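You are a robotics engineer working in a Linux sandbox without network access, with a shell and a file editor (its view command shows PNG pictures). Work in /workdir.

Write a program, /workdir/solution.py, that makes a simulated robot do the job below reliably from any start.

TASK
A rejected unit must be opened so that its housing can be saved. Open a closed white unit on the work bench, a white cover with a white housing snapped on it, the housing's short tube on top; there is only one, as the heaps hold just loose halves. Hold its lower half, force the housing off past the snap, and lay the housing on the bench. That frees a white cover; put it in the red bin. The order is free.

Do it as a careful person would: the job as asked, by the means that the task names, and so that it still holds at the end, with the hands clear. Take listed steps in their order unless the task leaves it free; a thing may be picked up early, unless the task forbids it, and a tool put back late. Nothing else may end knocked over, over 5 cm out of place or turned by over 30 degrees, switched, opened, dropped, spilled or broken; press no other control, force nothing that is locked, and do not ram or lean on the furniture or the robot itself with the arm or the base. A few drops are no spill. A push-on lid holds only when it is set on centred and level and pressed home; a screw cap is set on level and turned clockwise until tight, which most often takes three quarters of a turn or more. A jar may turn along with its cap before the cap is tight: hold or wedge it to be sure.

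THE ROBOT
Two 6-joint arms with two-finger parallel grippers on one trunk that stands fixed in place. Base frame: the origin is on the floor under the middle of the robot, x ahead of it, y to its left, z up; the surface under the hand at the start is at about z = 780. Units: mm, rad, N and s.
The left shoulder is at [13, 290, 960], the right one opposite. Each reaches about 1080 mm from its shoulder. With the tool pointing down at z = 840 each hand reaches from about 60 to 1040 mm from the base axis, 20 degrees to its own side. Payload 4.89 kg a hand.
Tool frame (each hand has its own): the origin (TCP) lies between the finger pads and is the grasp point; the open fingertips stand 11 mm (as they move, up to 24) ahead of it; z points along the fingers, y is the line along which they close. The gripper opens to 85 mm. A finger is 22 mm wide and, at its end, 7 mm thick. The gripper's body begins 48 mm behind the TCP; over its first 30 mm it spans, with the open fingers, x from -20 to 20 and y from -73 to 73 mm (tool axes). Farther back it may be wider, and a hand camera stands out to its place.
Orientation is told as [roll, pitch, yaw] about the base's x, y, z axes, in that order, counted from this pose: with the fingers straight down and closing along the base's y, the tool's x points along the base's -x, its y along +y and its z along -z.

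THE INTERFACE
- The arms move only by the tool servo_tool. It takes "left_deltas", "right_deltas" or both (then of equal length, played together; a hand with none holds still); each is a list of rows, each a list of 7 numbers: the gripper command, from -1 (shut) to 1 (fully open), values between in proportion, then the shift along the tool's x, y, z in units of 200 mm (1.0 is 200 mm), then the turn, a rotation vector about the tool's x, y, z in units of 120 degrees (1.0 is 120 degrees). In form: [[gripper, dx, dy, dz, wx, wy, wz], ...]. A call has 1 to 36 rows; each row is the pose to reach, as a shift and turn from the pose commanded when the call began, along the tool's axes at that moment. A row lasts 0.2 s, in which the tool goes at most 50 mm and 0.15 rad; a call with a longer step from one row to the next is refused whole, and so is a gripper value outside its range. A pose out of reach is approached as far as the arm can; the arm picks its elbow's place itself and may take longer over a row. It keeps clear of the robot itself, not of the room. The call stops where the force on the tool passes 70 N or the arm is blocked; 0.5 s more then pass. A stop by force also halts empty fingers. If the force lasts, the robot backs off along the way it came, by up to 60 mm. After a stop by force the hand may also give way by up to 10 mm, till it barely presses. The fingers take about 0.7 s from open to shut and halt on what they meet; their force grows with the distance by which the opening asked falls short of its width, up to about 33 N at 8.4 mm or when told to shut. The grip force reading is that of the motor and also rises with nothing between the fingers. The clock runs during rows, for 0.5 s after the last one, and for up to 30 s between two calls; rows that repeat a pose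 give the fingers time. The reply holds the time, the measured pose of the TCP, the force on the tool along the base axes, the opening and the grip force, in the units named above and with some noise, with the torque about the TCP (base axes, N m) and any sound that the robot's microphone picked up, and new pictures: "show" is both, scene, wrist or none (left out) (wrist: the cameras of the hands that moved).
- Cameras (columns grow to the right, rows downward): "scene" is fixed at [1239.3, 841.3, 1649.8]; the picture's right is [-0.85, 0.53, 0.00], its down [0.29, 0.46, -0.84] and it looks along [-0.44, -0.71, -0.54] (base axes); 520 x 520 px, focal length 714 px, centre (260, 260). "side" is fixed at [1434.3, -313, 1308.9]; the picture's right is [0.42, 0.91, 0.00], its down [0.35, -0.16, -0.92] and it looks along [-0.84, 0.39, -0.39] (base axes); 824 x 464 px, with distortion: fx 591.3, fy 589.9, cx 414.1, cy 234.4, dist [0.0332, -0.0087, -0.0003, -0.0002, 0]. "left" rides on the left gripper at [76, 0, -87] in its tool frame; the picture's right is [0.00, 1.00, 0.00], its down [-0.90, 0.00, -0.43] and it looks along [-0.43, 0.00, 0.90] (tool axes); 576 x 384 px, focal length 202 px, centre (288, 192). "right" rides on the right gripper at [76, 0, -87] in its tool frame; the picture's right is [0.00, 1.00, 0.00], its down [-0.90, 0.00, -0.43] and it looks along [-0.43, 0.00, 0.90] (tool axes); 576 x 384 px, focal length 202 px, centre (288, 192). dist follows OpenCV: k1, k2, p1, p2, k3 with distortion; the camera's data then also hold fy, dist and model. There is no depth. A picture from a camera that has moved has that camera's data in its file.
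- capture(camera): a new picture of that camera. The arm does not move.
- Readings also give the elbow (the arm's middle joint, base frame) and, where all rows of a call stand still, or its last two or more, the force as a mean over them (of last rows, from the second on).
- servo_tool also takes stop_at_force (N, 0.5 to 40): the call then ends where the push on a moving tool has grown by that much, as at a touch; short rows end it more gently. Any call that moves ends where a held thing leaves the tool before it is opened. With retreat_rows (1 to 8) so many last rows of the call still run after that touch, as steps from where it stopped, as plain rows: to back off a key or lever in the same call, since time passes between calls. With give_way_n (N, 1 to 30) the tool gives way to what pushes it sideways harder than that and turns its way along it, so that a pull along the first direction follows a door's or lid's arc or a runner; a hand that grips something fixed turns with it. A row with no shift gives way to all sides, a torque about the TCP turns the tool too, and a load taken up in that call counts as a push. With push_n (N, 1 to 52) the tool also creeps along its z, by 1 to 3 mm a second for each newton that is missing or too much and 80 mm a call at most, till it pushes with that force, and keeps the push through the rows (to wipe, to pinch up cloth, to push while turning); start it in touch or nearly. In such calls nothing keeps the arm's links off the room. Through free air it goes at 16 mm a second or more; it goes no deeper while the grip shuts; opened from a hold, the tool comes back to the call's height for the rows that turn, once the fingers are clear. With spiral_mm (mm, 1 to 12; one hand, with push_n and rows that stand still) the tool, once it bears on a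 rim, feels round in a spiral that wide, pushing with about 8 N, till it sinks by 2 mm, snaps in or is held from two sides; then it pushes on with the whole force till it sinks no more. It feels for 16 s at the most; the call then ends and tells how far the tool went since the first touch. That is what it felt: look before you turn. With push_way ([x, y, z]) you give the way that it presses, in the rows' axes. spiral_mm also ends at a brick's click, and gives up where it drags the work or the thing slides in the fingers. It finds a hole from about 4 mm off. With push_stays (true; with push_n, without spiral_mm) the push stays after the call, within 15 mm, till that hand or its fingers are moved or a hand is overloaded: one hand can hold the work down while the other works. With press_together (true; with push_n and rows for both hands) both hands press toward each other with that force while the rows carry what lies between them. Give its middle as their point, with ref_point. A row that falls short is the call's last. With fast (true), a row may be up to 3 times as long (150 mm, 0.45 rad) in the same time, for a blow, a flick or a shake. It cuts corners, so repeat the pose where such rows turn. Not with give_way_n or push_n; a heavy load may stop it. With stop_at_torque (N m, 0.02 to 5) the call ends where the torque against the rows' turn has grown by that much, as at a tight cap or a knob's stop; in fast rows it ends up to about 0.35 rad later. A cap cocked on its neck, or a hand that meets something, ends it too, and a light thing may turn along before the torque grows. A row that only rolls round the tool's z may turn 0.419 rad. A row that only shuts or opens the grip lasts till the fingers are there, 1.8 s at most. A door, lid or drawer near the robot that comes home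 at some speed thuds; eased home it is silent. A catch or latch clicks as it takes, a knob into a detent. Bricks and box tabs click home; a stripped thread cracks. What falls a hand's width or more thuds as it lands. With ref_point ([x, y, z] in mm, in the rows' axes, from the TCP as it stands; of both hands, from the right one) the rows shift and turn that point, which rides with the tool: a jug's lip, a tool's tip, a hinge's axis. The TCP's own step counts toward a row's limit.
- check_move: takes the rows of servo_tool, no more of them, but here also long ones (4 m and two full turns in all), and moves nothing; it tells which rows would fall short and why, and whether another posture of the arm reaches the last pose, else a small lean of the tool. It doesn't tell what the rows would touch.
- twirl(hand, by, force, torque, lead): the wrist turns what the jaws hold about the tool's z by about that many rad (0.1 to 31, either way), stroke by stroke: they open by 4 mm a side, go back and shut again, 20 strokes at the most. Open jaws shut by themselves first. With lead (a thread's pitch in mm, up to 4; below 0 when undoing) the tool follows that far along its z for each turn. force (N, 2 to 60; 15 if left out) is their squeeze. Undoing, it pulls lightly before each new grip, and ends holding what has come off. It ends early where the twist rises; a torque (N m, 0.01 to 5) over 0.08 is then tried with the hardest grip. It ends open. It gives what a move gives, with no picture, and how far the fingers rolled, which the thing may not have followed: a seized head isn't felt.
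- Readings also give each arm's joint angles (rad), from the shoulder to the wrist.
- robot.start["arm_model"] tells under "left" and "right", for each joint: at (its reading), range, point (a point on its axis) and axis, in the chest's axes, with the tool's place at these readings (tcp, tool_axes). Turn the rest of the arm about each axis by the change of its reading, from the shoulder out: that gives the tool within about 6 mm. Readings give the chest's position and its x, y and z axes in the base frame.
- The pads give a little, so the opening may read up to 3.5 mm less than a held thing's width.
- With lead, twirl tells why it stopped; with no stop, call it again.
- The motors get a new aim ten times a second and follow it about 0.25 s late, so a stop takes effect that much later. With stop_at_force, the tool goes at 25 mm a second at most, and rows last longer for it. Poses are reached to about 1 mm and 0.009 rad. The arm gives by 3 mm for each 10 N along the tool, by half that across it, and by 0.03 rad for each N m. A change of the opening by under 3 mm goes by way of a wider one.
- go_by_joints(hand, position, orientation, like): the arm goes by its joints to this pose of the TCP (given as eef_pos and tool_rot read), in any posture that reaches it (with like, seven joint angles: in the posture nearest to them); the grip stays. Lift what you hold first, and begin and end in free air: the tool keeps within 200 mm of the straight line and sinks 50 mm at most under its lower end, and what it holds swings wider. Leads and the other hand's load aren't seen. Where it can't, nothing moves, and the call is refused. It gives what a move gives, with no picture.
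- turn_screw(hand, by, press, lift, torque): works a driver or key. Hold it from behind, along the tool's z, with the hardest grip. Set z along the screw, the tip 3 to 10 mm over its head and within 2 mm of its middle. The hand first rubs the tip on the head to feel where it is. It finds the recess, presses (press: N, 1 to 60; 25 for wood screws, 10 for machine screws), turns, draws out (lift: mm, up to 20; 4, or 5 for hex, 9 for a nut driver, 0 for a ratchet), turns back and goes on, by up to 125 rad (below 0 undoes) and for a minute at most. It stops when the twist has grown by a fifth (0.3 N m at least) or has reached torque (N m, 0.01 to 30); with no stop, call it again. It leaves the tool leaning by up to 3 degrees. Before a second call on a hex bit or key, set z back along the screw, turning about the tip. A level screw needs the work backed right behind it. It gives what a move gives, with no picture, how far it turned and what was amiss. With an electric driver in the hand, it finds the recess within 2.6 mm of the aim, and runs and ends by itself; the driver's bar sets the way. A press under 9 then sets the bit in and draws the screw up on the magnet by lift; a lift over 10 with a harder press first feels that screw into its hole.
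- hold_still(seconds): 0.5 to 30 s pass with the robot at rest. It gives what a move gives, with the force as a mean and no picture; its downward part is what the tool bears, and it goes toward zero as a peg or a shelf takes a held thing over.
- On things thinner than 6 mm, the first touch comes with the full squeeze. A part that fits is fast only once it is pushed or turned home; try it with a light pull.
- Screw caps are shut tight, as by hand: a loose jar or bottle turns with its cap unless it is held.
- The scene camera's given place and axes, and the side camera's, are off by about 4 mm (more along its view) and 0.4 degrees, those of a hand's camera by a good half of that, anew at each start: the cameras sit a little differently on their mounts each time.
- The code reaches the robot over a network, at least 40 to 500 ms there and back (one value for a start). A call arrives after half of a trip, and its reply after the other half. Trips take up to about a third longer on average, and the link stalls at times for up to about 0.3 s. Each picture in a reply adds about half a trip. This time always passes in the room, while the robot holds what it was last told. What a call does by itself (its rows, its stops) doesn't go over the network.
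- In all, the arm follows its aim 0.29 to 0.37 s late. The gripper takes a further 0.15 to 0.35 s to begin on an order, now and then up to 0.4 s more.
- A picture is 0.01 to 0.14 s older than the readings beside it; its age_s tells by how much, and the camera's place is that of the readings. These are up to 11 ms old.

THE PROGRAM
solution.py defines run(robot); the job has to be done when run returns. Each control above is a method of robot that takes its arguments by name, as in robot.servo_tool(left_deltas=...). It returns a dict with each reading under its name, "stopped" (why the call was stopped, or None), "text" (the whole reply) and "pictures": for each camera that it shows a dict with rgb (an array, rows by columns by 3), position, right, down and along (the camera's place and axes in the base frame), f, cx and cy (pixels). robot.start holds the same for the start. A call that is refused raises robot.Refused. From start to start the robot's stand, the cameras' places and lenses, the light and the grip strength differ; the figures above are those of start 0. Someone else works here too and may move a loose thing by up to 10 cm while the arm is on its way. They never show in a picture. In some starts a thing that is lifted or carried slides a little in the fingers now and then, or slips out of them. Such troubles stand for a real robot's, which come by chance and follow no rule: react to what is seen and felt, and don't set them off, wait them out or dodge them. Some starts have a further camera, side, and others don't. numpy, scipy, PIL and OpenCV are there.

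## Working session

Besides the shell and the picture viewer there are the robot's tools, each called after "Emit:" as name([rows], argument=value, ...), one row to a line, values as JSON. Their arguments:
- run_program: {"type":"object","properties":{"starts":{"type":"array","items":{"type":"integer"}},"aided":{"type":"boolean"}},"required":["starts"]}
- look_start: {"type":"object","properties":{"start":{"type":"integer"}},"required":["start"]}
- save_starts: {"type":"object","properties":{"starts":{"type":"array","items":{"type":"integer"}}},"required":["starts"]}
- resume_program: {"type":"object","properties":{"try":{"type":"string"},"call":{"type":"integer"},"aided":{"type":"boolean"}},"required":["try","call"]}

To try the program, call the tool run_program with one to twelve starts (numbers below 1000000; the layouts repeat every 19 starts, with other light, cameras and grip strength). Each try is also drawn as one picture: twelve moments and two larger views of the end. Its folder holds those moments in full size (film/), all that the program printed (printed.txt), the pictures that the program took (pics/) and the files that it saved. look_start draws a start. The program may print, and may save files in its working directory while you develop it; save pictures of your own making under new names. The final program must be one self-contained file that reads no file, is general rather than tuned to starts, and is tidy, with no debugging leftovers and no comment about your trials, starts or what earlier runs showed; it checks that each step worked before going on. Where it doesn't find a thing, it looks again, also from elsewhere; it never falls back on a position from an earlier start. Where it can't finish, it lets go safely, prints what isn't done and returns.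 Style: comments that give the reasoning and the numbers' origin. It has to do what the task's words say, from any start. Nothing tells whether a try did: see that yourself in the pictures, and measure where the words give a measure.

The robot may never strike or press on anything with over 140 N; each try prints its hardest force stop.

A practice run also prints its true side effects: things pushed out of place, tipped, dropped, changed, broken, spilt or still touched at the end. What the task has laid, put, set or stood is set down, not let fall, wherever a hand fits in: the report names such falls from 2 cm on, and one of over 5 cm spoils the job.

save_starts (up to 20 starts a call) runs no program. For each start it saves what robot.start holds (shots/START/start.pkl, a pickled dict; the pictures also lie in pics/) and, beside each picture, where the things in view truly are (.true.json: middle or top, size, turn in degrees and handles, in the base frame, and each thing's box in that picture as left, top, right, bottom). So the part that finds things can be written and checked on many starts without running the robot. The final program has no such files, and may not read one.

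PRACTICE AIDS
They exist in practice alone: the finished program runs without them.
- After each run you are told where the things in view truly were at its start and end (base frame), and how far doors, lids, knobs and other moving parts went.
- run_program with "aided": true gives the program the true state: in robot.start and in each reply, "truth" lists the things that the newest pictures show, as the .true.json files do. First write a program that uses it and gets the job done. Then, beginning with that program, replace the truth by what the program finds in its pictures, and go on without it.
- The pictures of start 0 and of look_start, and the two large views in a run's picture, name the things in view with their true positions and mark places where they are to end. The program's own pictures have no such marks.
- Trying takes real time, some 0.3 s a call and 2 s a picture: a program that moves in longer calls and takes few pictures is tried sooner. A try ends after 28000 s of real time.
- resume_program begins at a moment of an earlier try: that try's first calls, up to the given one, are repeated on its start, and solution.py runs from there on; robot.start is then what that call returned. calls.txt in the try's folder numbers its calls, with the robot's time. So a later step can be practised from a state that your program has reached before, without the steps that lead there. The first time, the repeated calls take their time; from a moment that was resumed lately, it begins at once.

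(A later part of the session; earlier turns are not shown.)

Emit:
run_program(starts=[50,46,31,106,107,108,109,110,111,112,113,114], aided=true)

```text
start 50: the program ran to its end; ended at 179 s after 99 calls; force stops 0; side effects: none; picture: runs/033_start50/film.png
truly, at the start (base frame, mm): plastic cover middle [591.0, -157.0, 789.0], turned -89.0 degrees; reject bin middle [900.0, 115.0, 842.0], turned -90.0 degrees; spray bottle trigger middle [770.0, -354.0, 1005.0], turned to -0.0 degrees (shut 0.0, open 20.0); plastic housing middle [595.0, -147.0, 814.0], turned -89.0 degrees; empty tape core middle [730.0, 0.0, 785.0], turned -90.0 degrees
truly, at the end (base frame, mm): plastic cover middle [922.0, 117.0, 794.0], turned 75.0 degrees; reject bin middle [900.0, 115.0, 842.0], turned -90.0 degrees; spray bottle trigger middle [770.0, -354.0, 1005.0], turned to -0.0 degrees (shut 0.0, open 20.0); plastic housing middle [565.0, -116.0, 797.0], turned -84.0 degrees; spray bottle middle [770.0, -390.0, 915.0], turned -90.0 degrees
truly, parts that move: spray bottle trigger turns from 0 (shut) to 20 (open) degrees: -0 at the start, -0 to -0 on the way, -0 at the end; ink pad lid turns from 180 (shut) to 0 (open) degrees: -0 at the start, -0 to -0 on the way, -0 at the end; top bench drawer unit drawer slides from 0 (shut) to 455 (open) mm: 0 at the start, 0 to 0 on the way, 0 at the end
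Setback: the fingers missed the cover's flat sides
Done: housing on the bench, cover in the red bin.

start 46: the program ran to its end; ended at 105 s after 68 calls; force stops 0; side effects: belt cover was dropped, not set down; plastic cover was let fall 12 cm into its place; picture: runs/033_start46/film.png
truly, at the start (base frame, mm): plastic cover middle [541.0, -157.0, 789.0], turned -89.0 degrees; reject bin middle [850.0, 115.0, 842.0], turned -90.0 degrees; spray bottle trigger middle [720.0, -353.0, 1005.0], turned to -0.0 degrees (shut 0.0, open 20.0); plastic housing middle [545.0, -147.0, 814.0], turned -89.0 degrees; spray bottle middle [720.0, -390.0, 915.0], turned -90.0 degrees; ink pad middle [729.0, -250.0, 784.0], turned -90.0 degrees
truly, at the end (base frame, mm): plastic cover middle [833.0, 126.0, 793.0], turned 138.0 degrees; reject bin middle [850.0, 115.0, 842.0], turned -90.0 degrees; spray bottle trigger middle [720.0, -353.0, 1005.0], turned to -0.0 degrees (shut 0.0, open 20.0); plastic housing middle [530.0, -108.0, 797.0], turned -90.0 degrees; spray bottle middle [720.0, -390.0, 915.0], turned -90.0 degrees
truly, parts that move: spray bottle trigger turns from 0 (shut) to 20 (open) degrees: -0 at the start, -0 to -0 on the way, -0 at the end; ink pad lid turns from 180 (shut) to 0 (open) degrees: -0 at the start, -0 to -0 on the way, -0 at the end
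Setback: the cover slipped out of the left hand
Done: housing on the bench, cover in the red bin.

start 31: the program ran to its end; ended at 149 s after 99 calls; force stops 0; side effects: none; picture: runs/033_start31/film.png
truly, at the start (base frame, mm): plastic cover middle [591.0, -157.0, 789.0], turned -89.0 degrees; reject bin middle [900.0, 115.0, 842.0], turned -90.0 degrees; spray bottle trigger middle [770.0, -354.0, 1005.0], turned to -0.0 degrees (shut 0.0, open 20.0); plastic housing middle [595.0, -147.0, 814.0], turned -89.0 degrees
truly, at the end (base frame, mm): plastic cover middle [922.0, 105.0, 794.0], turned 84.0 degrees; reject bin middle [900.0, 115.0, 842.0], turned -90.0 degrees; spray bottle trigger middle [770.0, -354.0, 1005.0], turned to -0.0 degrees (shut 0.0, open 20.0); plastic housing middle [557.0, -111.0, 797.0], turned -90.0 degrees; spray bottle middle [770.0, -390.0, 915.0], turned -90.0 degrees
truly, parts that move: spray bottle trigger turns from 0 (shut) to 20 (open) degrees: -0 at the start, -0 to -0 on the way, -0 at the end; ink pad lid turns from 180 (shut) to 0 (open) degrees: -0 at the start, -0 to -0 on the way, -0 at the end
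Setback: the snap didn't give
Done: housing on the bench, cover in the red bin.

start 106: the program ran to its end; ended at 130 s after 71 calls; force stops 0; side effects: none; picture: runs/033_start106/film.png
truly, at the start (base frame, mm): plastic cover middle [541.0, -157.0, 789.0], turned -89.0 degrees; reject bin middle [850.0, 115.0, 842.0], turned -90.0 degrees; spray bottle trigger middle [720.0, -353.0, 1005.0], turned to -0.0 degrees (shut 0.0, open 20.0); plastic housing middle [545.0, -147.0, 814.0], turned -89.0 degrees; spray bottle middle [720.0, -390.0, 915.0], turned -90.0 degrees
truly, at the end (base frame, mm): plastic cover middle [873.0, 112.0, 794.0], turned 83.0 degrees; reject bin middle [850.0, 115.0, 842.0], turned -90.0 degrees; spray bottle trigger middle [720.0, -353.0, 1005.0], turned to -0.0 degrees (shut 0.0, open 20.0); plastic housing middle [528.0, -114.0, 797.0], turned -88.0 degrees; spray bottle middle [720.0, -390.0, 915.0], turned -90.0 degrees
truly, parts that move: spray bottle trigger turns from 0 (shut) to 20 (open) degrees: -0 at the start, -0 to -0 on the way, -0 at the end; ink pad lid turns from 180 (shut) to 0 (open) degrees: -0 at the start, -0 to -0 on the way, -0 at the end
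Done: housing on the bench, cover in the red bin.

start 107: the program ran to its end; ended at 125 s after 74 calls; force stops 0; side effects: none; picture: runs/033_start107/film.png
truly, at the start (base frame, mm): plastic cover middle [591.0, -157.0, 789.0], turned -89.0 degrees; reject bin middle [900.0, 115.0, 842.0], turned -90.0 degrees; spray bottle trigger middle [770.0, -354.0, 1005.0], turned to -0.0 degrees (shut 0.0, open 20.0); plastic housing middle [595.0, -147.0, 814.0], turned -89.0 degrees; spray bottle middle [770.0, -390.0, 915.0], turned -90.0 degrees
truly, at the end (base frame, mm): plastic cover middle [923.0, 106.0, 794.0], turned 83.0 degrees; reject bin middle [900.0, 115.0, 842.0], turned -90.0 degrees; spray bottle trigger middle [770.0, -354.0, 1005.0], turned to -0.0 degrees (shut 0.0, open 20.0); plastic housing middle [574.0, -114.0, 797.0], turned -88.0 degrees; spray bottle middle [770.0, -390.0, 915.0], turned -90.0 degrees
truly, parts that move: spray bottle trigger turns from 0 (shut) to 20 (open) degrees: -0 at the start, -0 to -0 on the way, -0 at the end; ink pad lid turns from 180 (shut) to 0 (open) degrees: -0 at the start, -0 to -0 on the way, -0 at the end
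Done: housing on the bench, cover in the red bin.

start 108: the program ran to its end; ended at 126 s after 75 calls; force stops 0; side effects: none; picture: runs/033_start108/film.png
truly, at the start (base frame, mm): plastic cover middle [541.0, -157.0, 789.0], turned -89.0 degrees; reject bin middle [850.0, 115.0, 842.0], turned -90.0 degrees; spray bottle trigger middle [720.0, -353.0, 1005.0], turned to -0.0 degrees (shut 0.0, open 20.0); plastic housing middle [545.0, -147.0, 814.0], turned -89.0 degrees; spray bottle middle [720.0, -390.0, 915.0], turned -90.0 degrees
truly, at the end (base frame, mm): plastic cover middle [870.0, 109.0, 794.0], turned 80.0 degrees; reject bin middle [850.0, 115.0, 842.0], turned -90.0 degrees; spray bottle trigger middle [720.0, -353.0, 1005.0], turned to -0.0 degrees (shut 0.0, open 20.0); plastic housing middle [530.0, -115.0, 797.0], turned -89.0 degrees; spray bottle middle [720.0, -390.0, 915.0], turned -90.0 degrees
truly, parts that move: spray bottle trigger turns from 0 (shut) to 20 (open) degrees: -0 at the start, -0 to -0 on the way, -0 at the end; ink pad lid turns from 180 (shut) to 0 (open) degrees: -0 at the start, -0 to -0 on the way, -0 at the end
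Done: housing on the bench, cover in the red bin.

start 109: the program ran to its end; ended at 130 s after 76 calls; force stops 0; side effects: none; picture: runs/033_start109/film.png
truly, at the start (base frame, mm): plastic cover middle [591.0, -157.0, 789.0], turned -89.0 degrees; reject bin middle [900.0, 115.0, 842.0], turned -90.0 degrees; spray bottle trigger middle [770.0, -354.0, 1005.0], turned to -0.0 degrees (shut 0.0, open 20.0); spray bottle middle [770.0, -390.0, 915.0], turned -90.0 degrees; plastic housing middle [595.0, -147.0, 814.0], turned -89.0 degrees; ink pad middle [779.0, -250.0, 784.0], turned -90.0 degrees; ink pad lid middle [853.0, -250.0, 783.0], turned to -0.0 degrees (shut 180.0, open 0.0)
truly, at the end (base frame, mm): plastic cover middle [920.0, 112.0, 794.0], turned 81.0 degrees; reject bin middle [900.0, 115.0, 842.0], turned -90.0 degrees; spray bottle trigger middle [770.0, -354.0, 1005.0], turned to -0.0 degrees (shut 0.0, open 20.0); plastic housing middle [580.0, -111.0, 797.0], turned -90.0 degrees; spray bottle middle [770.0, -390.0, 915.0], turned -90.0 degrees
truly, parts that move: spray bottle trigger turns from 0 (shut) to 20 (open) degrees: -0 at the start, -0 to -0 on the way, -0 at the end; ink pad lid turns from 180 (shut) to 0 (open) degrees: -0 at the start, -0 to -0 on the way, -0 at the end; top bench drawer unit drawer slides from 0 (shut) to 455 (open) mm: 0 at the start, 0 to 0 on the way, 0 at the end
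Done: housing on the bench, cover in the red bin.

start 110: the program ran to its end; ended at 538 s after 280 calls; force stops 0; side effects: none; picture: runs/033_start110/film.png
truly, at the start (base frame, mm): plastic cover middle [541.0, -157.0, 789.0], turned -89.0 degrees; reject bin middle [850.0, 115.0, 842.0], turned -90.0 degrees; spray bottle trigger middle [720.0, -353.0, 1005.0], turned to -0.0 degrees (shut 0.0, open 20.0); plastic housing middle [545.0, -147.0, 814.0], turned -89.0 degrees; spray bottle middle [720.0, -390.0, 915.0], turned -90.0 degrees; plastic cover middle [755.0, 367.0, 805.0], turned -71.0 degrees; plastic cover middle [800.0, 366.0, 809.0], turned -25.0 degrees; plastic cover middle [831.0, 435.0, 854.0], turned 115.0 degrees; plastic cover middle [774.0, 431.0, 802.0], turned -127.0 degrees; ink pad middle [729.0, -250.0, 784.0], turned -90.0 degrees
truly, at the end (base frame, mm): plastic cover middle [502.0, -19.0, 789.0], turned -88.0 degrees; reject bin middle [850.0, 115.0, 842.0], turned -90.0 degrees; spray bottle trigger middle [720.0, -353.0, 1005.0], turned to -0.0 degrees (shut 0.0, open 20.0); plastic housing middle [506.0, -9.0, 814.0], turned -88.0 degrees; spray bottle middle [720.0, -390.0, 915.0], turned -90.0 degrees
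truly, parts that move: spray bottle trigger turns from 0 (shut) to 20 (open) degrees: -0 at the start, -0 to -0 on the way, -0 at the end; ink pad lid turns from 180 (shut) to 0 (open) degrees: -0 at the start, -0 to -0 on the way, -0 at the end
Setback: the snap didn't give
Setback: the snap didn't give
Setback: the snap didn't give
Setback: the snap didn't give
Setback: the unit sits badly in the fingers; taking it afresh
Setback: the snap didn't give
Setback: the snap didn't give
Setback: the snap didn't give
Setback: the unit sits badly in the fingers; taking it afresh
Setback: the snap didn't give
Not done: opening the unit, laying the housing on the bench, putting the cover in the red bin

start 111: the program ran to its end; ended at 208 s after 112 calls; force stops 0; side effects: none; picture: runs/033_start111/film.png
truly, at the start (base frame, mm): plastic cover middle [541.0, -157.0, 789.0], turned -89.0 degrees; reject bin middle [850.0, 115.0, 842.0], turned -90.0 degrees; spray bottle trigger middle [720.0, -353.0, 1005.0], turned to -0.0 degrees (shut 0.0, open 20.0); plastic housing middle [545.0, -147.0, 814.0], turned -89.0 degrees; spray bottle middle [720.0, -390.0, 915.0], turned -90.0 degrees; plastic cover middle [755.0, 367.0, 805.0], turned -71.0 degrees
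truly, at the end (base frame, mm): plastic cover middle [871.0, 108.0, 794.0], turned 83.0 degrees; reject bin middle [850.0, 115.0, 842.0], turned -90.0 degrees; spray bottle trigger middle [720.0, -353.0, 1005.0], turned to -0.0 degrees (shut 0.0, open 20.0); plastic housing middle [481.0, -111.0, 797.0], turned -84.0 degrees; spray bottle middle [720.0, -390.0, 915.0], turned -90.0 degrees
truly, parts that move: spray bottle trigger turns from 0 (shut) to 20 (open) degrees: -0 at the start, -0 to -0 on the way, -0 at the end; ink pad lid turns from 180 (shut) to 0 (open) degrees: -0 at the start, -0 to -0 on the way, -0 at the end
Setback: the unit sits badly in the fingers; taking it afresh
Done: housing on the bench, cover in the red bin.

start 112: the program ran to its end; ended at 146 s after 87 calls; force stops 0; side effects: none; picture: runs/033_start112/film.png
truly, at the start (base frame, mm): plastic cover middle [541.0, -157.0, 789.0], turned -89.0 degrees; reject bin middle [850.0, 115.0, 842.0], turned -90.0 degrees; spray bottle trigger middle [720.0, -353.0, 1005.0], turned to -0.0 degrees (shut 0.0, open 20.0); plastic housing middle [545.0, -147.0, 814.0], turned -89.0 degrees; spray bottle middle [720.0, -390.0, 915.0], turned -90.0 degrees; empty tape core middle [680.0, 0.0, 785.0], turned -90.0 degrees
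truly, at the end (base frame, mm): plastic cover middle [857.0, 89.0, 793.0], turned 86.0 degrees; reject bin middle [850.0, 115.0, 842.0], turned -90.0 degrees; spray bottle trigger middle [720.0, -353.0, 1005.0], turned to -0.0 degrees (shut 0.0, open 20.0); plastic housing middle [530.0, -112.0, 797.0], turned -83.0 degrees; spray bottle middle [720.0, -390.0, 915.0], turned -90.0 degrees
truly, parts that move: spray bottle trigger turns from 0 (shut) to 20 (open) degrees: -0 at the start, -0 to -0 on the way, -0 at the end; ink pad lid turns from 180 (shut) to 0 (open) degrees: -0 at the start, -0 to -0 on the way, -0 at the end
Setback: the cover slipped out of the left hand
Setback: the cover slipped out of the left hand
Done: housing on the bench, cover in the red bin.

start 113: the program ran to its end; ended at 460 s after 279 calls; force stops 0; side effects: none; picture: runs/033_start113/film.png
truly, at the start (base frame, mm): plastic cover middle [541.0, -157.0, 789.0], turned -89.0 degrees; reject bin middle [850.0, 115.0, 842.0], turned -90.0 degrees; spray bottle trigger middle [720.0, -353.0, 1005.0], turned to -0.0 degrees (shut 0.0, open 20.0); plastic housing middle [545.0, -147.0, 814.0], turned -89.0 degrees; spray bottle middle [720.0, -390.0, 915.0], turned -90.0 degrees; plastic cover middle [755.0, 367.0, 805.0], turned -71.0 degrees; ink pad middle [729.0, -250.0, 784.0], turned -90.0 degrees; plastic cover middle [800.0, 366.0, 809.0], turned -25.0 degrees; plastic cover middle [831.0, 435.0, 854.0], turned 115.0 degrees; plastic cover middle [774.0, 431.0, 802.0], turned -127.0 degrees; black pawl middle [829.0, 257.0, 782.0], turned -14.0 degrees; lot card middle [735.0, -105.0, 781.0], turned -87.0 degrees; black pawl middle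 [836.0, 283.0, 786.0], turned -158.0 degrees; black pawl middle [835.0, 271.0, 784.0], turned -79.0 degrees; black pawl middle [844.0, 259.0, 786.0], turned -135.0 degrees; empty tape core middle [680.0, 0.0, 785.0], turned -90.0 degrees
truly, at the end (base frame, mm): plastic cover middle [832.0, 137.0, 793.0], turned -108.0 degrees; reject bin middle [850.0, 115.0, 842.0], turned -90.0 degrees; spray bottle trigger middle [720.0, -353.0, 1005.0], turned to -0.0 degrees (shut 0.0, open 20.0); plastic housing middle [471.0, -117.0, 797.0], turned -86.0 degrees; spray bottle middle [720.0, -390.0, 915.0], turned -90.0 degrees
truly, parts that move: spray bottle trigger turns from 0 (shut) to 20 (open) degrees: -0 at the start, -0 to -0 on the way, -0 at the end; ink pad lid turns from 180 (shut) to 0 (open) degrees: -0 at the start, -0 to -0 on the way, -0 at the end
Setback: the snap didn't give
Setback: the snap didn't give
Setback: the unit sits badly in the fingers; taking it afresh
Setback: the snap didn't give
Setback: the snap didn't give
Setback: the unit sits badly in the fingers; taking it afresh
Setback: the unit sits badly in the fingers; taking it afresh
Setback: the cover slipped out of the left hand
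Setback: the cover slipped out of the left hand
Done: housing on the bench, cover in the red bin.

start 114: the program ran to its end; ended at 143 s after 86 calls; force stops 0; side effects: none; picture: runs/033_start114/film.png
truly, at the start (base frame, mm): plastic cover middle [641.0, -157.0, 789.0], turned -89.0 degrees; reject bin middle [950.0, 115.0, 842.0], turned -90.0 degrees; spray bottle trigger middle [820.0, -354.0, 1005.0], turned to -0.0 degrees (shut 0.0, open 20.0); plastic housing middle [645.0, -147.0, 814.0], turned -89.0 degrees; spray bottle middle [820.0, -390.0, 915.0], turned -90.0 degrees
truly, at the end (base frame, mm): plastic cover middle [925.0, 120.0, 793.0], turned 94.0 degrees; reject bin middle [950.0, 115.0, 842.0], turned -90.0 degrees; plastic housing middle [627.0, -111.0, 797.0], turned -89.0 degrees; spray bottle trigger middle [820.0, -354.0, 1005.0], turned to -0.0 degrees (shut 0.0, open 20.0)
truly, parts that move: spray bottle trigger turns from 0 (shut) to 20 (open) degrees: -0 at the start, -0 to -0 on the way, -0 at the end; ink pad lid turns from 180 (shut) to 0 (open) degrees: -0 at the start, -0 to -0 on the way, -0 at the end; top bench drawer unit drawer slides from 0 (shut) to 455 (open) mm: 0 at the start, 0 to 0 on the way, 0 at the end
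Setback: the cover slipped out of the left hand
Setback: the cover slipped out of the left hand
Done: housing on the bench, cover in the red bin.
```

```bash
cd /workdir; ls runs | tail -20; cat dev/sum.sh; dev/sum.sh 033; wc -l dev/p*.py
```

```text
032_start47
032_start48
032_start49
032_start50
032_start51
032_start52
032_start53
032_start54
033_start106
033_start107
033_start108
033_start109
033_start110
033_start111
033_start112
033_start113
033_start114
033_start31
033_start46
033_start50
#!/bin/bash
for d in $(ls -d runs/$1_* | sort -t t -k3 -n); do echo "== $d $(tail -1 $d/dev.txt)"; grep '>>' $d/dev.txt | sed 's/.*>> //; s/Setback: //; s/there was no room.*/drag/; s/the cover slipped.*/slip/; s/Done: .*/DONE/' | uniq -c | awk '{n=$1; $1=""; printf "%s%s;", $0, (n>1? " x"n : "")}'; echo; done
== runs/033_start31 time 149.3
 the snap didn't give; DONE;
== runs/033_start46 time 105.3
 slip; DONE;
== runs/033_start50 time 179.3
 the fingers missed the cover's flat sides; DONE;
== runs/033_start106 time 129.5
 DONE;
== runs/033_start107 time 125.2
 DONE;
== runs/033_start108 time 125.4
 DONE;
== runs/033_start109 time 129.7
 DONE;
== runs/033_start110 time 538.2
 the snap didn't give x4; the unit sits badly in the fingers; taking it afresh; the snap didn't give x3; the unit sits badly in the fingers; taking it afresh; the snap didn't give; Not done: opening the unit, laying the housing on the bench, putting the cover in the red bin;
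== runs/033_start111 time 208.3
 the unit sits badly in the fingers; taking it afresh; DONE;
== runs/033_start112 time 145.8
 slip x2; DONE;
== runs/033_start113 time 460.3
 the snap didn't give x2; the unit sits badly in the fingers; taking it afresh; the snap didn't give x2; the unit sits badly in the fingers; taking it afresh x2; slip x2; DONE;
== runs/033_start114 time 143.3
 slip x2; DONE;
   91 dev/p1_geo.py
  132 dev/p2_shape.py
  151 dev/p3_see.py
  145 dev/p4_old.py
  190 dev/p4_room.py
  139 dev/p5_arms.py
  577 dev/p6_job.py
  455 dev/p6_old.py
   19 dev/pv.py
 1899 total
```

```bash
cd /workdir; cat dev/p5_arms.py; cat dev/p6_job.py
```

```text
# ---------------------------------------------------------------- moving

def heading_and_lean(rotation):
    """Split tool axes into a turn about the vertical and a lean after it (rad)."""
    lean = unit(np.cross(-Z, rotation[:, 2])) * np.radians(angle(-Z, rotation[:, 2]))
    flat = Rotation.from_rotvec(-lean).as_matrix() @ rotation @ DOWN.T
    return np.r_[np.arctan2(flat[1, 0], flat[0, 0]), lean]


class Load:
    """A part in the fingers: its pose in the tool frame, and how wide it holds them."""

    def __init__(self, shape, in_hand, opening):
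        self.shape, self.in_hand, self.opening = shape, in_hand, opening


class Arms:
    """Moves to poses in the base frame, with an eye on what the hands hold."""

    def __init__(self, robot):
        self.robot = robot
        self.now = robot.start
        self.grip = dict.fromkeys(HANDS, 1.0)
        self.load = {}      # by hand
        self.lost = {}      # by shape: where it left the fingers
        self.heard_pop = False

    def tool(self, hand):
        return tool_pose(self.now, hand)

    def opening(self, hand):
        return self.now[hand + "_opening"]

    def held(self, hand):
        """The pose of what the hand holds."""
        return self.tool(hand) @ self.load[hand].in_hand

    def look(self, hand):
        return View({**self.now, "pictures": self.robot.capture(camera=hand)["pictures"]}, hand, self.load)

    def rows(self, hand, poses):
        """Rows count from the measured pose, so each move mends the last one's miss."""
        steps = inverse(self.tool(hand)) @ np.array(poses)
        turns = Rotation.from_matrix(steps[:, :3, :3]).as_rotvec() / np.radians(120)
        return np.c_[np.full(len(steps), self.grip[hand]), steps[:, :3, 3] / 200, turns].tolist()

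    def play(self, paths, touch=None, push=None):
        """One call.  Tells whether it ended at the touch that was asked for."""
        call = {hand + "_deltas": self.rows(hand, poses) for hand, poses in paths.items()}
        if touch:
            call["stop_at_force"] = touch
        if push:
            hand, = paths
            call.update(push_n=push, push_way=(-Z @ self.tool(hand)[:3, :3]).tolist())
        self.now = self.robot.servo_tool(**call)
        self.heard_pop |= "pop" in self.now.get("heard", "")
        stopped = self.now["stopped"] or ""
        for hand, load in list(self.load.items()):
            left_it = "left the tool" in stopped and hand + " hand" in stopped
            if left_it or self.opening(hand) < 0.6 * load.opening:
                self.lost[load.shape] = apply(self.held(hand), load.shape.middle)
                del self.load[hand]
                raise Slip(f"the {load.shape.name} slipped out of the {hand} hand")
        if "left the tool" in stopped:      # told late of a slip that the opening has shown
            raise Slip(stopped)
        if stopped and not (touch and "as much as was asked" in stopped):
            raise Setback(stopped)
        return bool(stopped)

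    def way(self, hand, goal):
        """The start and the change of position, heading and lean toward a goal.
        The last joint turns only 175 degrees each way, so the tool goes round
        the way that keeps it within half a turn of its middle."""
        start, end = (np.r_[m[:3, 3], heading_and_lean(m[:3, :3])] for m in (self.tool(hand), goal))
        side = 1 if hand == "left" else -1
        swing = np.diff([np.arctan2(p[1] - side * SHOULDER, p[0]) for p in (start, end)])[0]
        wrist = side * self.now[hand + "_joint angles"][-1] - swing    # it undoes the arm's swing
        change = end - start
        change[3] = (wrist + change[3] + np.pi) % (2 * np.pi) - np.pi - wrist
        return start, change

    @staticmethod
    def along(start, change, fractions):
        return [pose(Rotation.from_rotvec(p[4:]).as_matrix() @ turn(Z, np.degrees(p[3])) @ DOWN, p[:3])
                for p in start + np.outer(fractions, change)]

    def go(self, step=35.0, touch=None, push=None, **goals):
        """Move the named hands in straight lines, and tell whether they touched.
        Rows stay well within their 50 mm and 0.15 rad; the last is repeated, as
        the arm follows late."""
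        ways = {hand: self.way(hand, goal) for hand, goal in goals.items()}
        count = max(max(np.linalg.norm(c[:3]) / step, np.linalg.norm(c[3:]) / 0.12) for _, c in ways.values())
        fractions = np.r_[np.linspace(0, 1, int(count) + 2)[1:], 1.0]
        for part in np.array_split(fractions, 1 + len(fractions) // 24):
            if self.play({hand: self.along(*way, part) for hand, way in ways.items()}, touch, push):
                return True
        for hand, goal in goals.items():
            distance, spin = gap(self.tool(hand), goal)
            if distance > 12 or spin > 4:
                raise Setback(f"the {hand} hand fell short of its aim")
        return False

    def creep(self, hand, goal, slack=0.0):
        """Go exactly to a pose close to things.  A touch may end it only within
        the given slack of the goal."""
        for _ in range(3):
            touched = self.go(step=8.0, touch=5.0, **{hand: goal})
            distance = gap(self.tool(hand), goal)[0]
            if touched and distance > slack:
                raise Setback(f"something is in the {hand} hand's way")
            if touched:
                self.draw_back(hand, 3)
            if touched or distance < 0.6:
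                break

    def reaches(self, hand, goal, *then):
        poses = self.along(*self.way(hand, goal), [0.25, 0.5, 0.75, 1]) + list(then)
        return "would fall short" not in self.robot.check_move(**{hand + "_deltas": self.rows(hand, poses)})["text"]

    def fingers(self, hand, width):
        """Set the opening, and return it.  Opening the fingers ends a hold."""
        self.grip[hand] = 2 * width / 85 - 1
        if width:
            self.load.pop(hand, None)
        self.play({hand: [self.tool(hand)] * 2})
        return self.opening(hand)

    def draw_back(self, hand, distance):
        tool = self.tool(hand)
        self.go(step=15.0, **{hand: shifted(tool, -distance * tool[:3, 2])})

    def rise(self, hand, height):
        """Go straight up.  An arm at full stretch has to draw in as well."""
        by = height - self.tool(hand)[2, 3]
        if by > 5:
            goal = shifted(self.tool(hand), by * Z)
            self.go(step=25.0, **{hand: goal if self.reaches(hand, goal) else shifted(goal, -0.4 * by * X)})


# ---------------------------------------------------------------- the job

# Tool poses in the part frame.
# On the tube: the fingertips reach 22 mm down it, 3 mm short of the deck, and
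# the camera is over the wavy end, from where it sees most of the housing.
TUBE_GRIP = pose(axes(-Z, -Y), [0, 0, 1.5])
# On the rim: from the round end, with the tips 2 mm short of the boss.  The
# 22 mm pads lie beneath the seam, with their upper edge 2 mm under it, so they
# bear on the cover alone.
PAD = 11.0
RIM_GRIP = pose(axes(-Y, -Z), [0, SIDE_END + 2 + fingertips(WIDTH), SEAM - 2 - PAD])
# These two grips are at right angles.  With the unit tipped by 45 degrees both
# hands slant down to it, each from its own side, and clear the bench.
TIPPED = axes([0, -1, 1], X)
WORK_HEIGHT = BENCH + 88    # of the mouth: the unit's lowest corner is 64 mm below it
# For a look over the bench the tool leans forward, so that the fingers hide
# less.  Hands wait at the first outlook, above the tallest things on the bench.
LOOKING = turn(Y, -30) @ DOWN
OUTLOOKS = [(440, 230), (560, 160), (380, 160), (540, 330)]
HIGH = BENCH + 350
MATCH = 0.42        # agreement of a part in full view is 0.45 to 0.7, of other things under 0.37
OVER_LIP = BIN_LIP + 35     # the cover passes this high, as it may slide or swing lower on the way
SNAP_LIMIT = 35.0   # the snap gives by about 20 N; more means that both halves are pinched


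class Job(Arms):
    def __init__(self, robot):
        super().__init__(robot)
        self.opened = self.housing_laid = self.cover_binned = False
        self.map = self.first_map = None    # the bench as last seen, and before any part was moved
        self.bin = None                     # its pose
        self.pinch_shift = np.zeros(3)      # what missed pinches have taught, in the part frame

    def steps_left(self):
        """The steps that can be taken next, first one that empties a hand.  Each
        begins with whatever is in the hands, and is done or raises a Setback."""
        if not self.opened:
            return [self.open_unit]
        housing = [] if self.housing_laid else [self.lay_housing]
        cover = [] if self.cover_binned else [self.bin_cover]
        return housing + cover if "right" in self.load else cover + housing

    def open_unit(self):
        """Both hands take the unit, one by each half, and pull it apart."""
        self.part_hands()
        if "right" not in self.load:
            self.pick_up(UNIT, "right")
        self.force_apart()

    def lay_housing(self):
        """Set the housing on the bench, and see that it lies there."""
        self.part_hands()
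        if "right" not in self.load:
            self.pick_up(HOUSING, "right")
        at = self.set_down("right", y=-110)     # out of the left hand's way
        at = self.find_again(HOUSING, "right", at)
        for bench_map in (self.first_map, self.map):
            bench_map.mark(apply(at, HOUSING.middle)[:2], 55, free=False)
        del self.lost[HOUSING]
        self.housing_laid = True

    def bin_cover(self):
        """Set the cover in the bin, and see that it lies there."""
        self.part_hands()
        if "left" not in self.load and not self.cover_in_bin():
            self.topple_cover()
            self.pick_up(COVER, "left")
        if "left" in self.load:
            self.put_in_bin()
            if not self.cover_in_bin():
                raise Setback("the cover is not to be seen in the bin")
        self.cover_binned = True

    # ------------------------------------------------------------ finding

    def stand_back(self, hands=HANDS, outlook=OUTLOOKS[0]):
        """Take the hands up and out of the way, each to its own side."""
        x, y = outlook
        goals = {hand: pose(LOOKING, [x, y if hand == "left" else -y, HIGH]) for hand in hands}
        if any(gap(self.tool(hand), goal)[0] > 20 for hand, goal in goals.items()):
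            for hand in hands:
                self.rise(hand, BENCH + 190)
            self.go(**goals)

    def surveys(self, hand, near=None):
        """Pictures of the bench, each time from another place: from where the
        hands are, if that is high enough, from the outlooks and from above the
        given point."""
        if min(self.tool(h)[2, 3] for h in HANDS) > HIGH + 20:
            yield [self.look(h) for h in HANDS]
        for outlook in OUTLOOKS:
            self.stand_back(outlook=outlook)
            yield [self.look(h) for h in HANDS]
            if near is not None and outlook == OUTLOOKS[0]:
                self.go(**{hand: pose(LOOKING, [min(near[0], 800) - 130, near[1], BENCH + 250])})
                yield [self.look(hand)]

    @staticmethod
    def fit_lying(shape, views, xy):
        """The shape's best pose on the bench within 20 mm of xy, and its agreement.
        A cover on its back looks just like an upright one sunk 12 mm into the
        bench, so the fit that stays on the bench is preferred."""
        shifts = grid(range(-20, 21, 5), range(-20, 21, 5), [0])
        fits = [search(shape, views, [shape.resting(up, yaw, xy) for yaw in range(0, 360, 15)], shifts, keep=4)
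                for up in shape.rests]
        return max(fits, key=lambda f: f[1] - 0.015 * abs(apply(f[0], shape.points)[:, 2].min() - BENCH))

    def recognise(self, shape, views, spots):
        """The part's pose at that one of these spots which shows it best, or None.
        The two halves have one outline, so the other must fit worse."""
        other = {COVER: HOUSING, HOUSING: COVER}.get(shape)
        for at, score in sorted((self.fit_lying(shape, views, xy) for xy in spots), key=lambda f: -f[1]):
            if score > MATCH and (other is None or score > self.fit_lying(other, views, apply(at, shape.middle))[1]):
                return at
        return None

    def find(self, shape, hand):
        """The part's pose on the bench.  So that a loose half is never taken for
        one that has slipped, that is sought only near where it fell, and only
        where nothing white lay before."""
        near, all_views = self.lost.get(shape), []
        for views in self.surveys(hand, near):
            all_views += views
            self.map = BenchMap(all_views)
            spots = self.map.white_spots()
            if near is not None:
                spots = [xy for xy in spots
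                         if np.linalg.norm(xy - near[:2]) < 300 and self.first_map.whiteness(xy) < 0.5]
            at = self.recognise(shape, views, spots[:4])
            if at is not None:
                self.map.mark(apply(at, shape.middle)[:2], 60 if shape is COVER else 70, free=True)
                self.first_map = self.first_map or copy.deepcopy(self.map)
                return at
        raise Setback(f"the {shape.name} is not to be seen")

    def find_again(self, shape, hand, at):
        """Its pose from close by, wherever it may have been moved meanwhile."""
        view, middle = self.look(hand), apply(at, shape.middle)[:2]
        spots = [xy for xy in BenchMap([view]).white_spots() if 15 < np.linalg.norm(xy - middle) < 150]
        fit = self.recognise(shape, [view], [middle] + spots[:2])
        if fit is None:
            raise Setback(f"the {shape.name} is no longer where it was")
        # The camera may be some 5 mm off along its view; the bench's height is surer.
        height = apply(fit, shape.points)[:, 2].min() - BENCH
        return shifted(fit, view.axes[:, 2] / -view.axes[2, 2] * np.clip(height, -6, 6))

    def check_hold(self, hand, views):
        """See how the part sits in the fingers.  It may have slid along the
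        pads or swung between them, and the round tube may have spun."""
        load, tool = self.load[hand], self.tool(hand)
        pads = pose(position=[0, 0, 10])
        turns = grid(range(-32, 33, 8), [-10, 0, 10]) if hand == "right" else grid(range(-96, 97, 8), [0])
        guesses = [tool @ pads @ pose(turn(Y, swing) @ turn(Z, spin)) @ inverse(pads) @ load.in_hand
                   for swing, spin in turns]
        shifts = grid(range(-12, 13, 3), [0], range(-6, 16, 3)) @ tool[:3, :3].T
        at, score = search(load.shape, views, guesses, shifts)
        # In the hand's shade a part scores less than in full view.  But the cover
        # has little shape, and a wrong pose of it may score as much.
        seen = score > (MATCH if load.shape is COVER else 0.25)
        if seen:
            load.in_hand = inverse(tool) @ at
        return seen

    # ------------------------------------------------------------ picking up and setting down
< truncated lines 306-419 >
...the bench, near the given y or
        else just below, and draw the hand away.  Returns the part's pose."""
        shape = self.load[hand].shape
        near = apply(self.held(hand), shape.middle)[:2]
        near[1] = near[1] if y is None else y
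        for place in self.lost.values():
            self.map.mark(place[:2], 90, free=False)
        for _ in range(3):
            xy = self.map.clear_spot(near, enough=90)
            if hand == "right":     # held by the tube, it can be laid just as it will rest
                self.check_hold(hand, [self.look(hand)])
                rest = shape.resting(shape.rests[0], heading(self.held(hand)), xy)
                goal = shifted(rest, 30 * Z) @ inverse(self.load[hand].in_hand)
            else:
                goal = shifted(self.tool(hand), np.r_[xy - apply(self.held(hand), shape.middle)[:2], 0])
            self.go(step=25.0, **{hand: goal})
            if self.lower_onto(hand, BENCH):
                at = self.held(hand)
                self.fingers(hand, min(self.opening(hand) + 22, 85))
                self.lost[shape] = apply(at, shape.middle)
                self.draw_back(hand, 70)
                return at
            self.go(step=15.0, **{hand: shifted(self.tool(hand), 30 * Z)})
        raise Setback(f"the {shape.name} doesn't come to rest on the bench")

    # ------------------------------------------------------------ opening the unit

    def present(self):
        """Bring the unit to the tipped pose with the left hand facing it, and
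        return its pose as both cameras see it."""
        # The low cameras stand some 130 mm to each side of the unit.
        x, y = self.map.clear_spot([self.held("right")[0, 3] - 20, 10], enough=90, span=130)
        aim = pose(TIPPED, [x, y - 20, WORK_HEIGHT])
        self.fingers("left", 46)
        self.go(step=25.0, right=aim @ inverse(self.load["right"].in_hand))
        if gap(self.tool("left"), aim @ RIM_GRIP)[0] > 200:
            self.go(left=aim @ pose(position=[0, 170, -10]) @ RIM_GRIP)
        self.go(left=aim @ pose(position=[0, 75, -10]) @ RIM_GRIP)
        for _ in range(3):
            seen = self.check_hold("right", [self.look(hand) for hand in HANDS])
            tips = apply(inverse(self.load["right"].in_hand), [0, 0, fingertips(TUBE)])
            if not seen or tips[2] > -9:    # too little of the tube is left between the pads
                break
            distance, spin = gap(self.held("right"), aim)
            if distance < 8 and spin < 6:
                return self.held("right")
            self.go(step=15.0, right=aim @ inverse(self.load["right"].in_hand))
        self.draw_back("left", 100)
        self.stand_back(["left"])       # the right hand may have to lean far its way
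        self.set_down("right")
        raise Setback("the unit sits badly in the fingers; taking it afresh")

    def pinch_cover(self, at):
        """Take the cover's rim with the left hand, and return the unit's pose as
        felt.  The rim is only 6 mm high, so half-open fingers first feel for the
        underside, between the round end and the pins."""
        def left(x, y, z):
            return at @ pose(RIM_GRIP[:3, :3], [x, y, z])

        under = SOLE - PAD
        self.go(left=left(0, 62, under - 6))
        self.creep("left", left(0, 32, under - 6))
        touched = self.go(step=1.5, touch=3.0, left=left(0, 32, under + 9))
        miss = (inverse(at) @ self.tool("left"))[2, 3] - under
        self.go(left=left(0, 32, under + miss - 4))
        if not touched or miss < -4:
            raise Setback("the cover's underside is not where it was seen")
        self.fingers("left", 80)
        self.creep("left", left(*(RIM_GRIP[:3, 3] + miss * Z + self.pinch_shift)))
        width = self.fingers("left", 0)
        if abs(width - WIDTH) > 1.5:
            # Too wide is on the boss; a little narrow, on the round end; else under the rim.
            self.pinch_shift += 2 * (Y if width > WIDTH else -Y if width > 57 else Z)
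            raise Setback("the fingers missed the cover's flat sides")
        return shifted(at, miss * at[:3, 2])

    def pull(self, n):
        """Draw the housing off along n, 4 mm at a time: the arms give, so that
        each step adds about 5 N.  Returns when the hands have come apart."""
        def spread():
            return n @ (self.tool("right")[:3, 3] - self.tool("left")[:3, 3])

        first, slack = spread(), self.tool("right")
        for _ in range(10):
            self.play({"right": [shifted(self.tool("right"), 4 * n)] * 3})
            force, moved = -n @ self.now["right_mean force"], spread() - first
            if moved > 6 and force < 2.5:
                return
            if not self.heard_pop and (force > SNAP_LIMIT or moved > 2):
                self.pinch_shift += -Z if force > 20 else 0.5 * Z
                break
        self.go(step=5.0, right=slack)
        raise Setback("the snap didn't give")

    def force_apart(self):
        """Open the unit.  However that ends, note what each hand now holds."""
        try:
            at = self.pinch_cover(self.present())
            self.load["left"] = Load(COVER, inverse(self.tool("left")) @ at, self.opening("left"))
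            self.pull(at[:3, 2])
            self.opened = True
        finally:
            self.opened |= self.heard_pop
            if self.opened and "left" not in self.load:
                self.lost.setdefault(COVER, self.tool("right")[:3, 3])
            if self.opened and "right" in self.load:
                self.load["right"].shape = HOUSING
            elif self.opened:
                self.lost[HOUSING] = self.lost.pop(UNIT)
            elif "left" in self.load and "right" not in self.load:
                self.load["left"].shape = UNIT
                del self.lost[UNIT]
            else:
                self.lost.pop(COVER, None)
                self.fingers("left", 85)

    def part_hands(self):
        """Where the hands have been working together, give each its own room."""
        if gap(self.tool("left"), self.tool("right"))[0] < 120:
            self.draw_back("right", 20 if "right" in self.load else 60)
            self.go(step=20.0, left=shifted(self.tool("left"), [0, 85, 10]))

    # ------------------------------------------------------------ the bin

    def see_bin(self):
        """Unless the bin's place is known, get it roughly from the waiting right
        hand or else in a survey."""
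        self.stand_back(["right"])
        if self.bin is None:
            self.bin = find_bin([self.look("right")])
        surveys = self.surveys("left")
        while self.bin is None:
            views = next(surveys, None)
            if views is None:
                raise Setback("the red bin is not to be seen")
            self.bin = find_bin(views)

    def bin_has_moved(self, view):
        """Take the bin's place from a close picture, and tell whether it is
        another.  Two such pictures may differ by 12 mm."""
        before, self.bin = self.bin, find_bin([view], self.bin)
        if self.bin is None:
            raise Setback("the bin is no longer where it was")
        distance, spin = gap(before, self.bin)
        return distance > 20 or spin > 6

    def plan_bin(self):
        """Left tool poses in the bin's frame, with the cover high enough to
        pass the front wall: before the bin, midway between its side walls, and
        over the place for the cover.  The jaws lie along the bin, where there is
        room for them.  The hand leans forward, to reach and to see, and away
        from its camera, to lift that over the side wall."""
        cover = apply(self.load["left"].in_hand, COVER.points[::5])
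        points = np.vstack([hand_points(WIDTH + 12), cover])
        lift = (OVER_LIP - BIN_INSIDE[2]) * Z

        def best_shift(placed, xs):
            shift = max(grid(xs, range(-36, 37, 3), [0]),
                        key=lambda s: min(room_in_bin(placed + s), 25) - 0.05 * s[0] - 0.01 * abs(s[1]))
            return shift, room_in_bin(placed + shift)

        plans = []
        for side, forward, aside in grid([-1, 1], range(10, 51, 10), range(0, 21, 5)):
            tool = pose(turn(Y, -forward) @ turn(X, side * aside) @ axes(-Z, side * Y))
            tool[2, 3] = BIN_INSIDE[2] - apply(tool, points)[:, 2].min()
            placed = apply(tool, points)
            shift, room = best_shift(placed + 5 * Z, range(-40, 11, 10))
            twist = abs(np.degrees(self.way("left", self.bin @ tool)[1][3]))
            if room > 0:
                entry = best_shift(placed + lift, shift[:1])[0]
                plans.append((0.1 * abs(forward - 20) + 0.02 * twist - min(room, 18),
                              shifted(tool, entry + lift), shifted(tool, shift + lift)))
        for _, entry, over in sorted(plans, key=lambda p: p[0]):
            gate = shifted(entry, -(BIN_TOP[0] + 115 + entry[0, 3]) * X)
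            # With 15 mm to spare, as the bin's place is only roughly known.
            if self.reaches("left", *(self.bin @ p for p in (gate, shifted(over, 15 * X), shifted(over, -lift)))):
                return gate, entry, over
        raise Setback("the bin is out of reach")

    def put_in_bin(self):
        """Carry the cover in over the bin's low front wall and set it on the floor."""
        self.see_bin()
        self.rise("left", self.tool("left")[2, 3] + BENCH + OVER_LIP - self.lowest("left"))
        gate, entry, over = self.plan_bin()
        for _ in range(4):      # till a look from there asks for no great change
            self.go(step=25.0, left=self.bin @ gate)
            view = self.look("left")
            self.check_hold("left", [view])
            self.bin_has_moved(view)
            gate, entry, over = self.plan_bin()
            distance, spin = gap(self.tool("left"), self.bin @ gate)
            if distance < 30 and spin < 15:
                break
        if max(gap(self.tool("left"), self.bin @ gate)) > 5:
            self.go(step=15.0, left=self.bin @ gate)
        self.go(step=20.0, left=self.bin @ entry)
        way_up = shifted(self.tool("left"), 60 * Z - 30 * X)
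        try:
            if self.bin_has_moved(self.look("left")):
                raise Setback("the bin has been moved")
            if gap(self.tool("left"), self.bin @ over)[0] > 2:
                self.go(step=15.0, left=self.bin @ over)
            if not self.lower_onto("left", BENCH + BIN_INSIDE[2]):
                raise Setback("the hand met the bin before the cover reached its floor")
            self.lost[COVER] = apply(self.held("left"), COVER.middle)
            self.fingers("left", WIDTH + 12)
        finally:
            self.rise("left", BENCH + over[2, 3])
            self.go(step=20.0, left=way_up)

    def lost_by_bin(self):
        """Whether the cover left the hand within about 100 mm of the bin's walls."""
        return np.linalg.norm(self.lost[COVER][:2] - self.bin[:2, 3]) < 220

    def cover_in_bin(self):
        """Look for the cover on the bin's floor, if it left the hand near it.
        A wall may hide it in one picture and glare may feign it in one, so two
        of three must agree."""
        self.see_bin()
        if not self.lost_by_bin():
            return False
        self.rise("left", BENCH + 200)
        self.fingers("left", 85)
        side = 1 if self.tool("left")[:3, 0] @ self.bin[:3, 1] > 0 else -1
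        areas = []
        for x in (-180, -120, -60):
            goal = self.bin @ pose(turn(Y, -30) @ axes(-Z, side * Y), [x, -70 * side, 210])
            if self.reaches("left", goal):
                self.go(left=goal)
                view = self.look("left")
                self.bin_has_moved(view)
                areas.append(white_in_bin(view, self.bin))
        return sum(area > 2200 for area in areas) > len(areas) / 2     # half of the cover's area

    def topple_cover(self):
        """A cover that has fallen may lean on the bin's front wall.  Push its
        foot in till its top stands above the wall, and rake that over."""
        if not self.lost_by_bin():
            return
        self.go(left=self.bin @ pose(LOOKING, [-250, 0, 210]))
        at, score = fit_leaning(self.look("left"), self.bin)
        if score < MATCH or abs(at[2, 2]) > 0.9:    # within 25 degrees of level it can be taken
            return
        points = apply(inverse(self.bin) @ at, COVER.points)
        foot, top = points[points[:, 2] < points[:, 2].min() + 15].mean(0), points[points[:, 2].argmax()]
        wall = -BIN_TOP[0]
        self.fingers("left", 0)
        if top[2] < BIN_LIP + 15:
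            self.brush(LOOKING, [points[:, 0].min() - 25, foot[1], 9], [wall - 20, foot[1], 9])
        y = np.clip(top[1], -45, 45)    # between the side walls
        self.brush(axes(-Z, Y), [wall + 35, y, BIN_LIP + 2], [wall - 55, y, BIN_LIP + 2])

    def brush(self, rotation, start, end):
        """A light stroke of the shut fingertips, given in the bin's frame."""
        first, last = (self.bin @ pose(rotation, tips - rotation[:, 2] * fingertips(0)) for tips in (start, end))
        self.go(left=shifted(first, 90 * Z))
        try:
            self.creep("left", first)
            self.go(step=5.0, touch=2.5, left=last)
        finally:
            self.draw_back("left", 110)

    # ------------------------------------------------------------ the end

    def let_go(self, hand):
        """Set the held part on a clear place, or else on whatever is below it."""
        try:
            self.set_down(hand)
        finally:
            if hand in self.load:
                self.lower_onto(hand, BENCH)
                self.fingers(hand, 85)
                self.draw_back(hand, 70)

    def leave(self):
        """Let go of whatever is still held, and take the hands clear."""
        for step in [self.part_hands] + [lambda h=h: self.let_go(h) for h in self.load] + [self.stand_back]:
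            try:
                step()
            except (Setback, self.robot.Refused) as why:
                print("While leaving:", why)


def run(robot):
    """Take the steps till all are done, or till those left have failed too often."""
    job, patience = Job(robot), collections.defaultdict(lambda: 30)
    while steps := [step for step in job.steps_left() if patience[step] > 0]:
        try:
            steps[0]()
        except (Setback, robot.Refused) as why:
            print("Setback:", why)
            # Ten tries a step.  A slip comes by chance, so it counts for less.
            patience[steps[0]] -= 1 if isinstance(why, Slip) else 3
    job.leave()
    steps = {"opening the unit": job.opened, "laying the housing on the bench": job.housing_laid,
             "putting the cover in the red bin": job.cover_binned}
    undone = [step for step, done in steps.items() if not done]
    print("Not done: " + ", ".join(undone) if undone else "Done: housing on the bench, cover in the red bin.")
```

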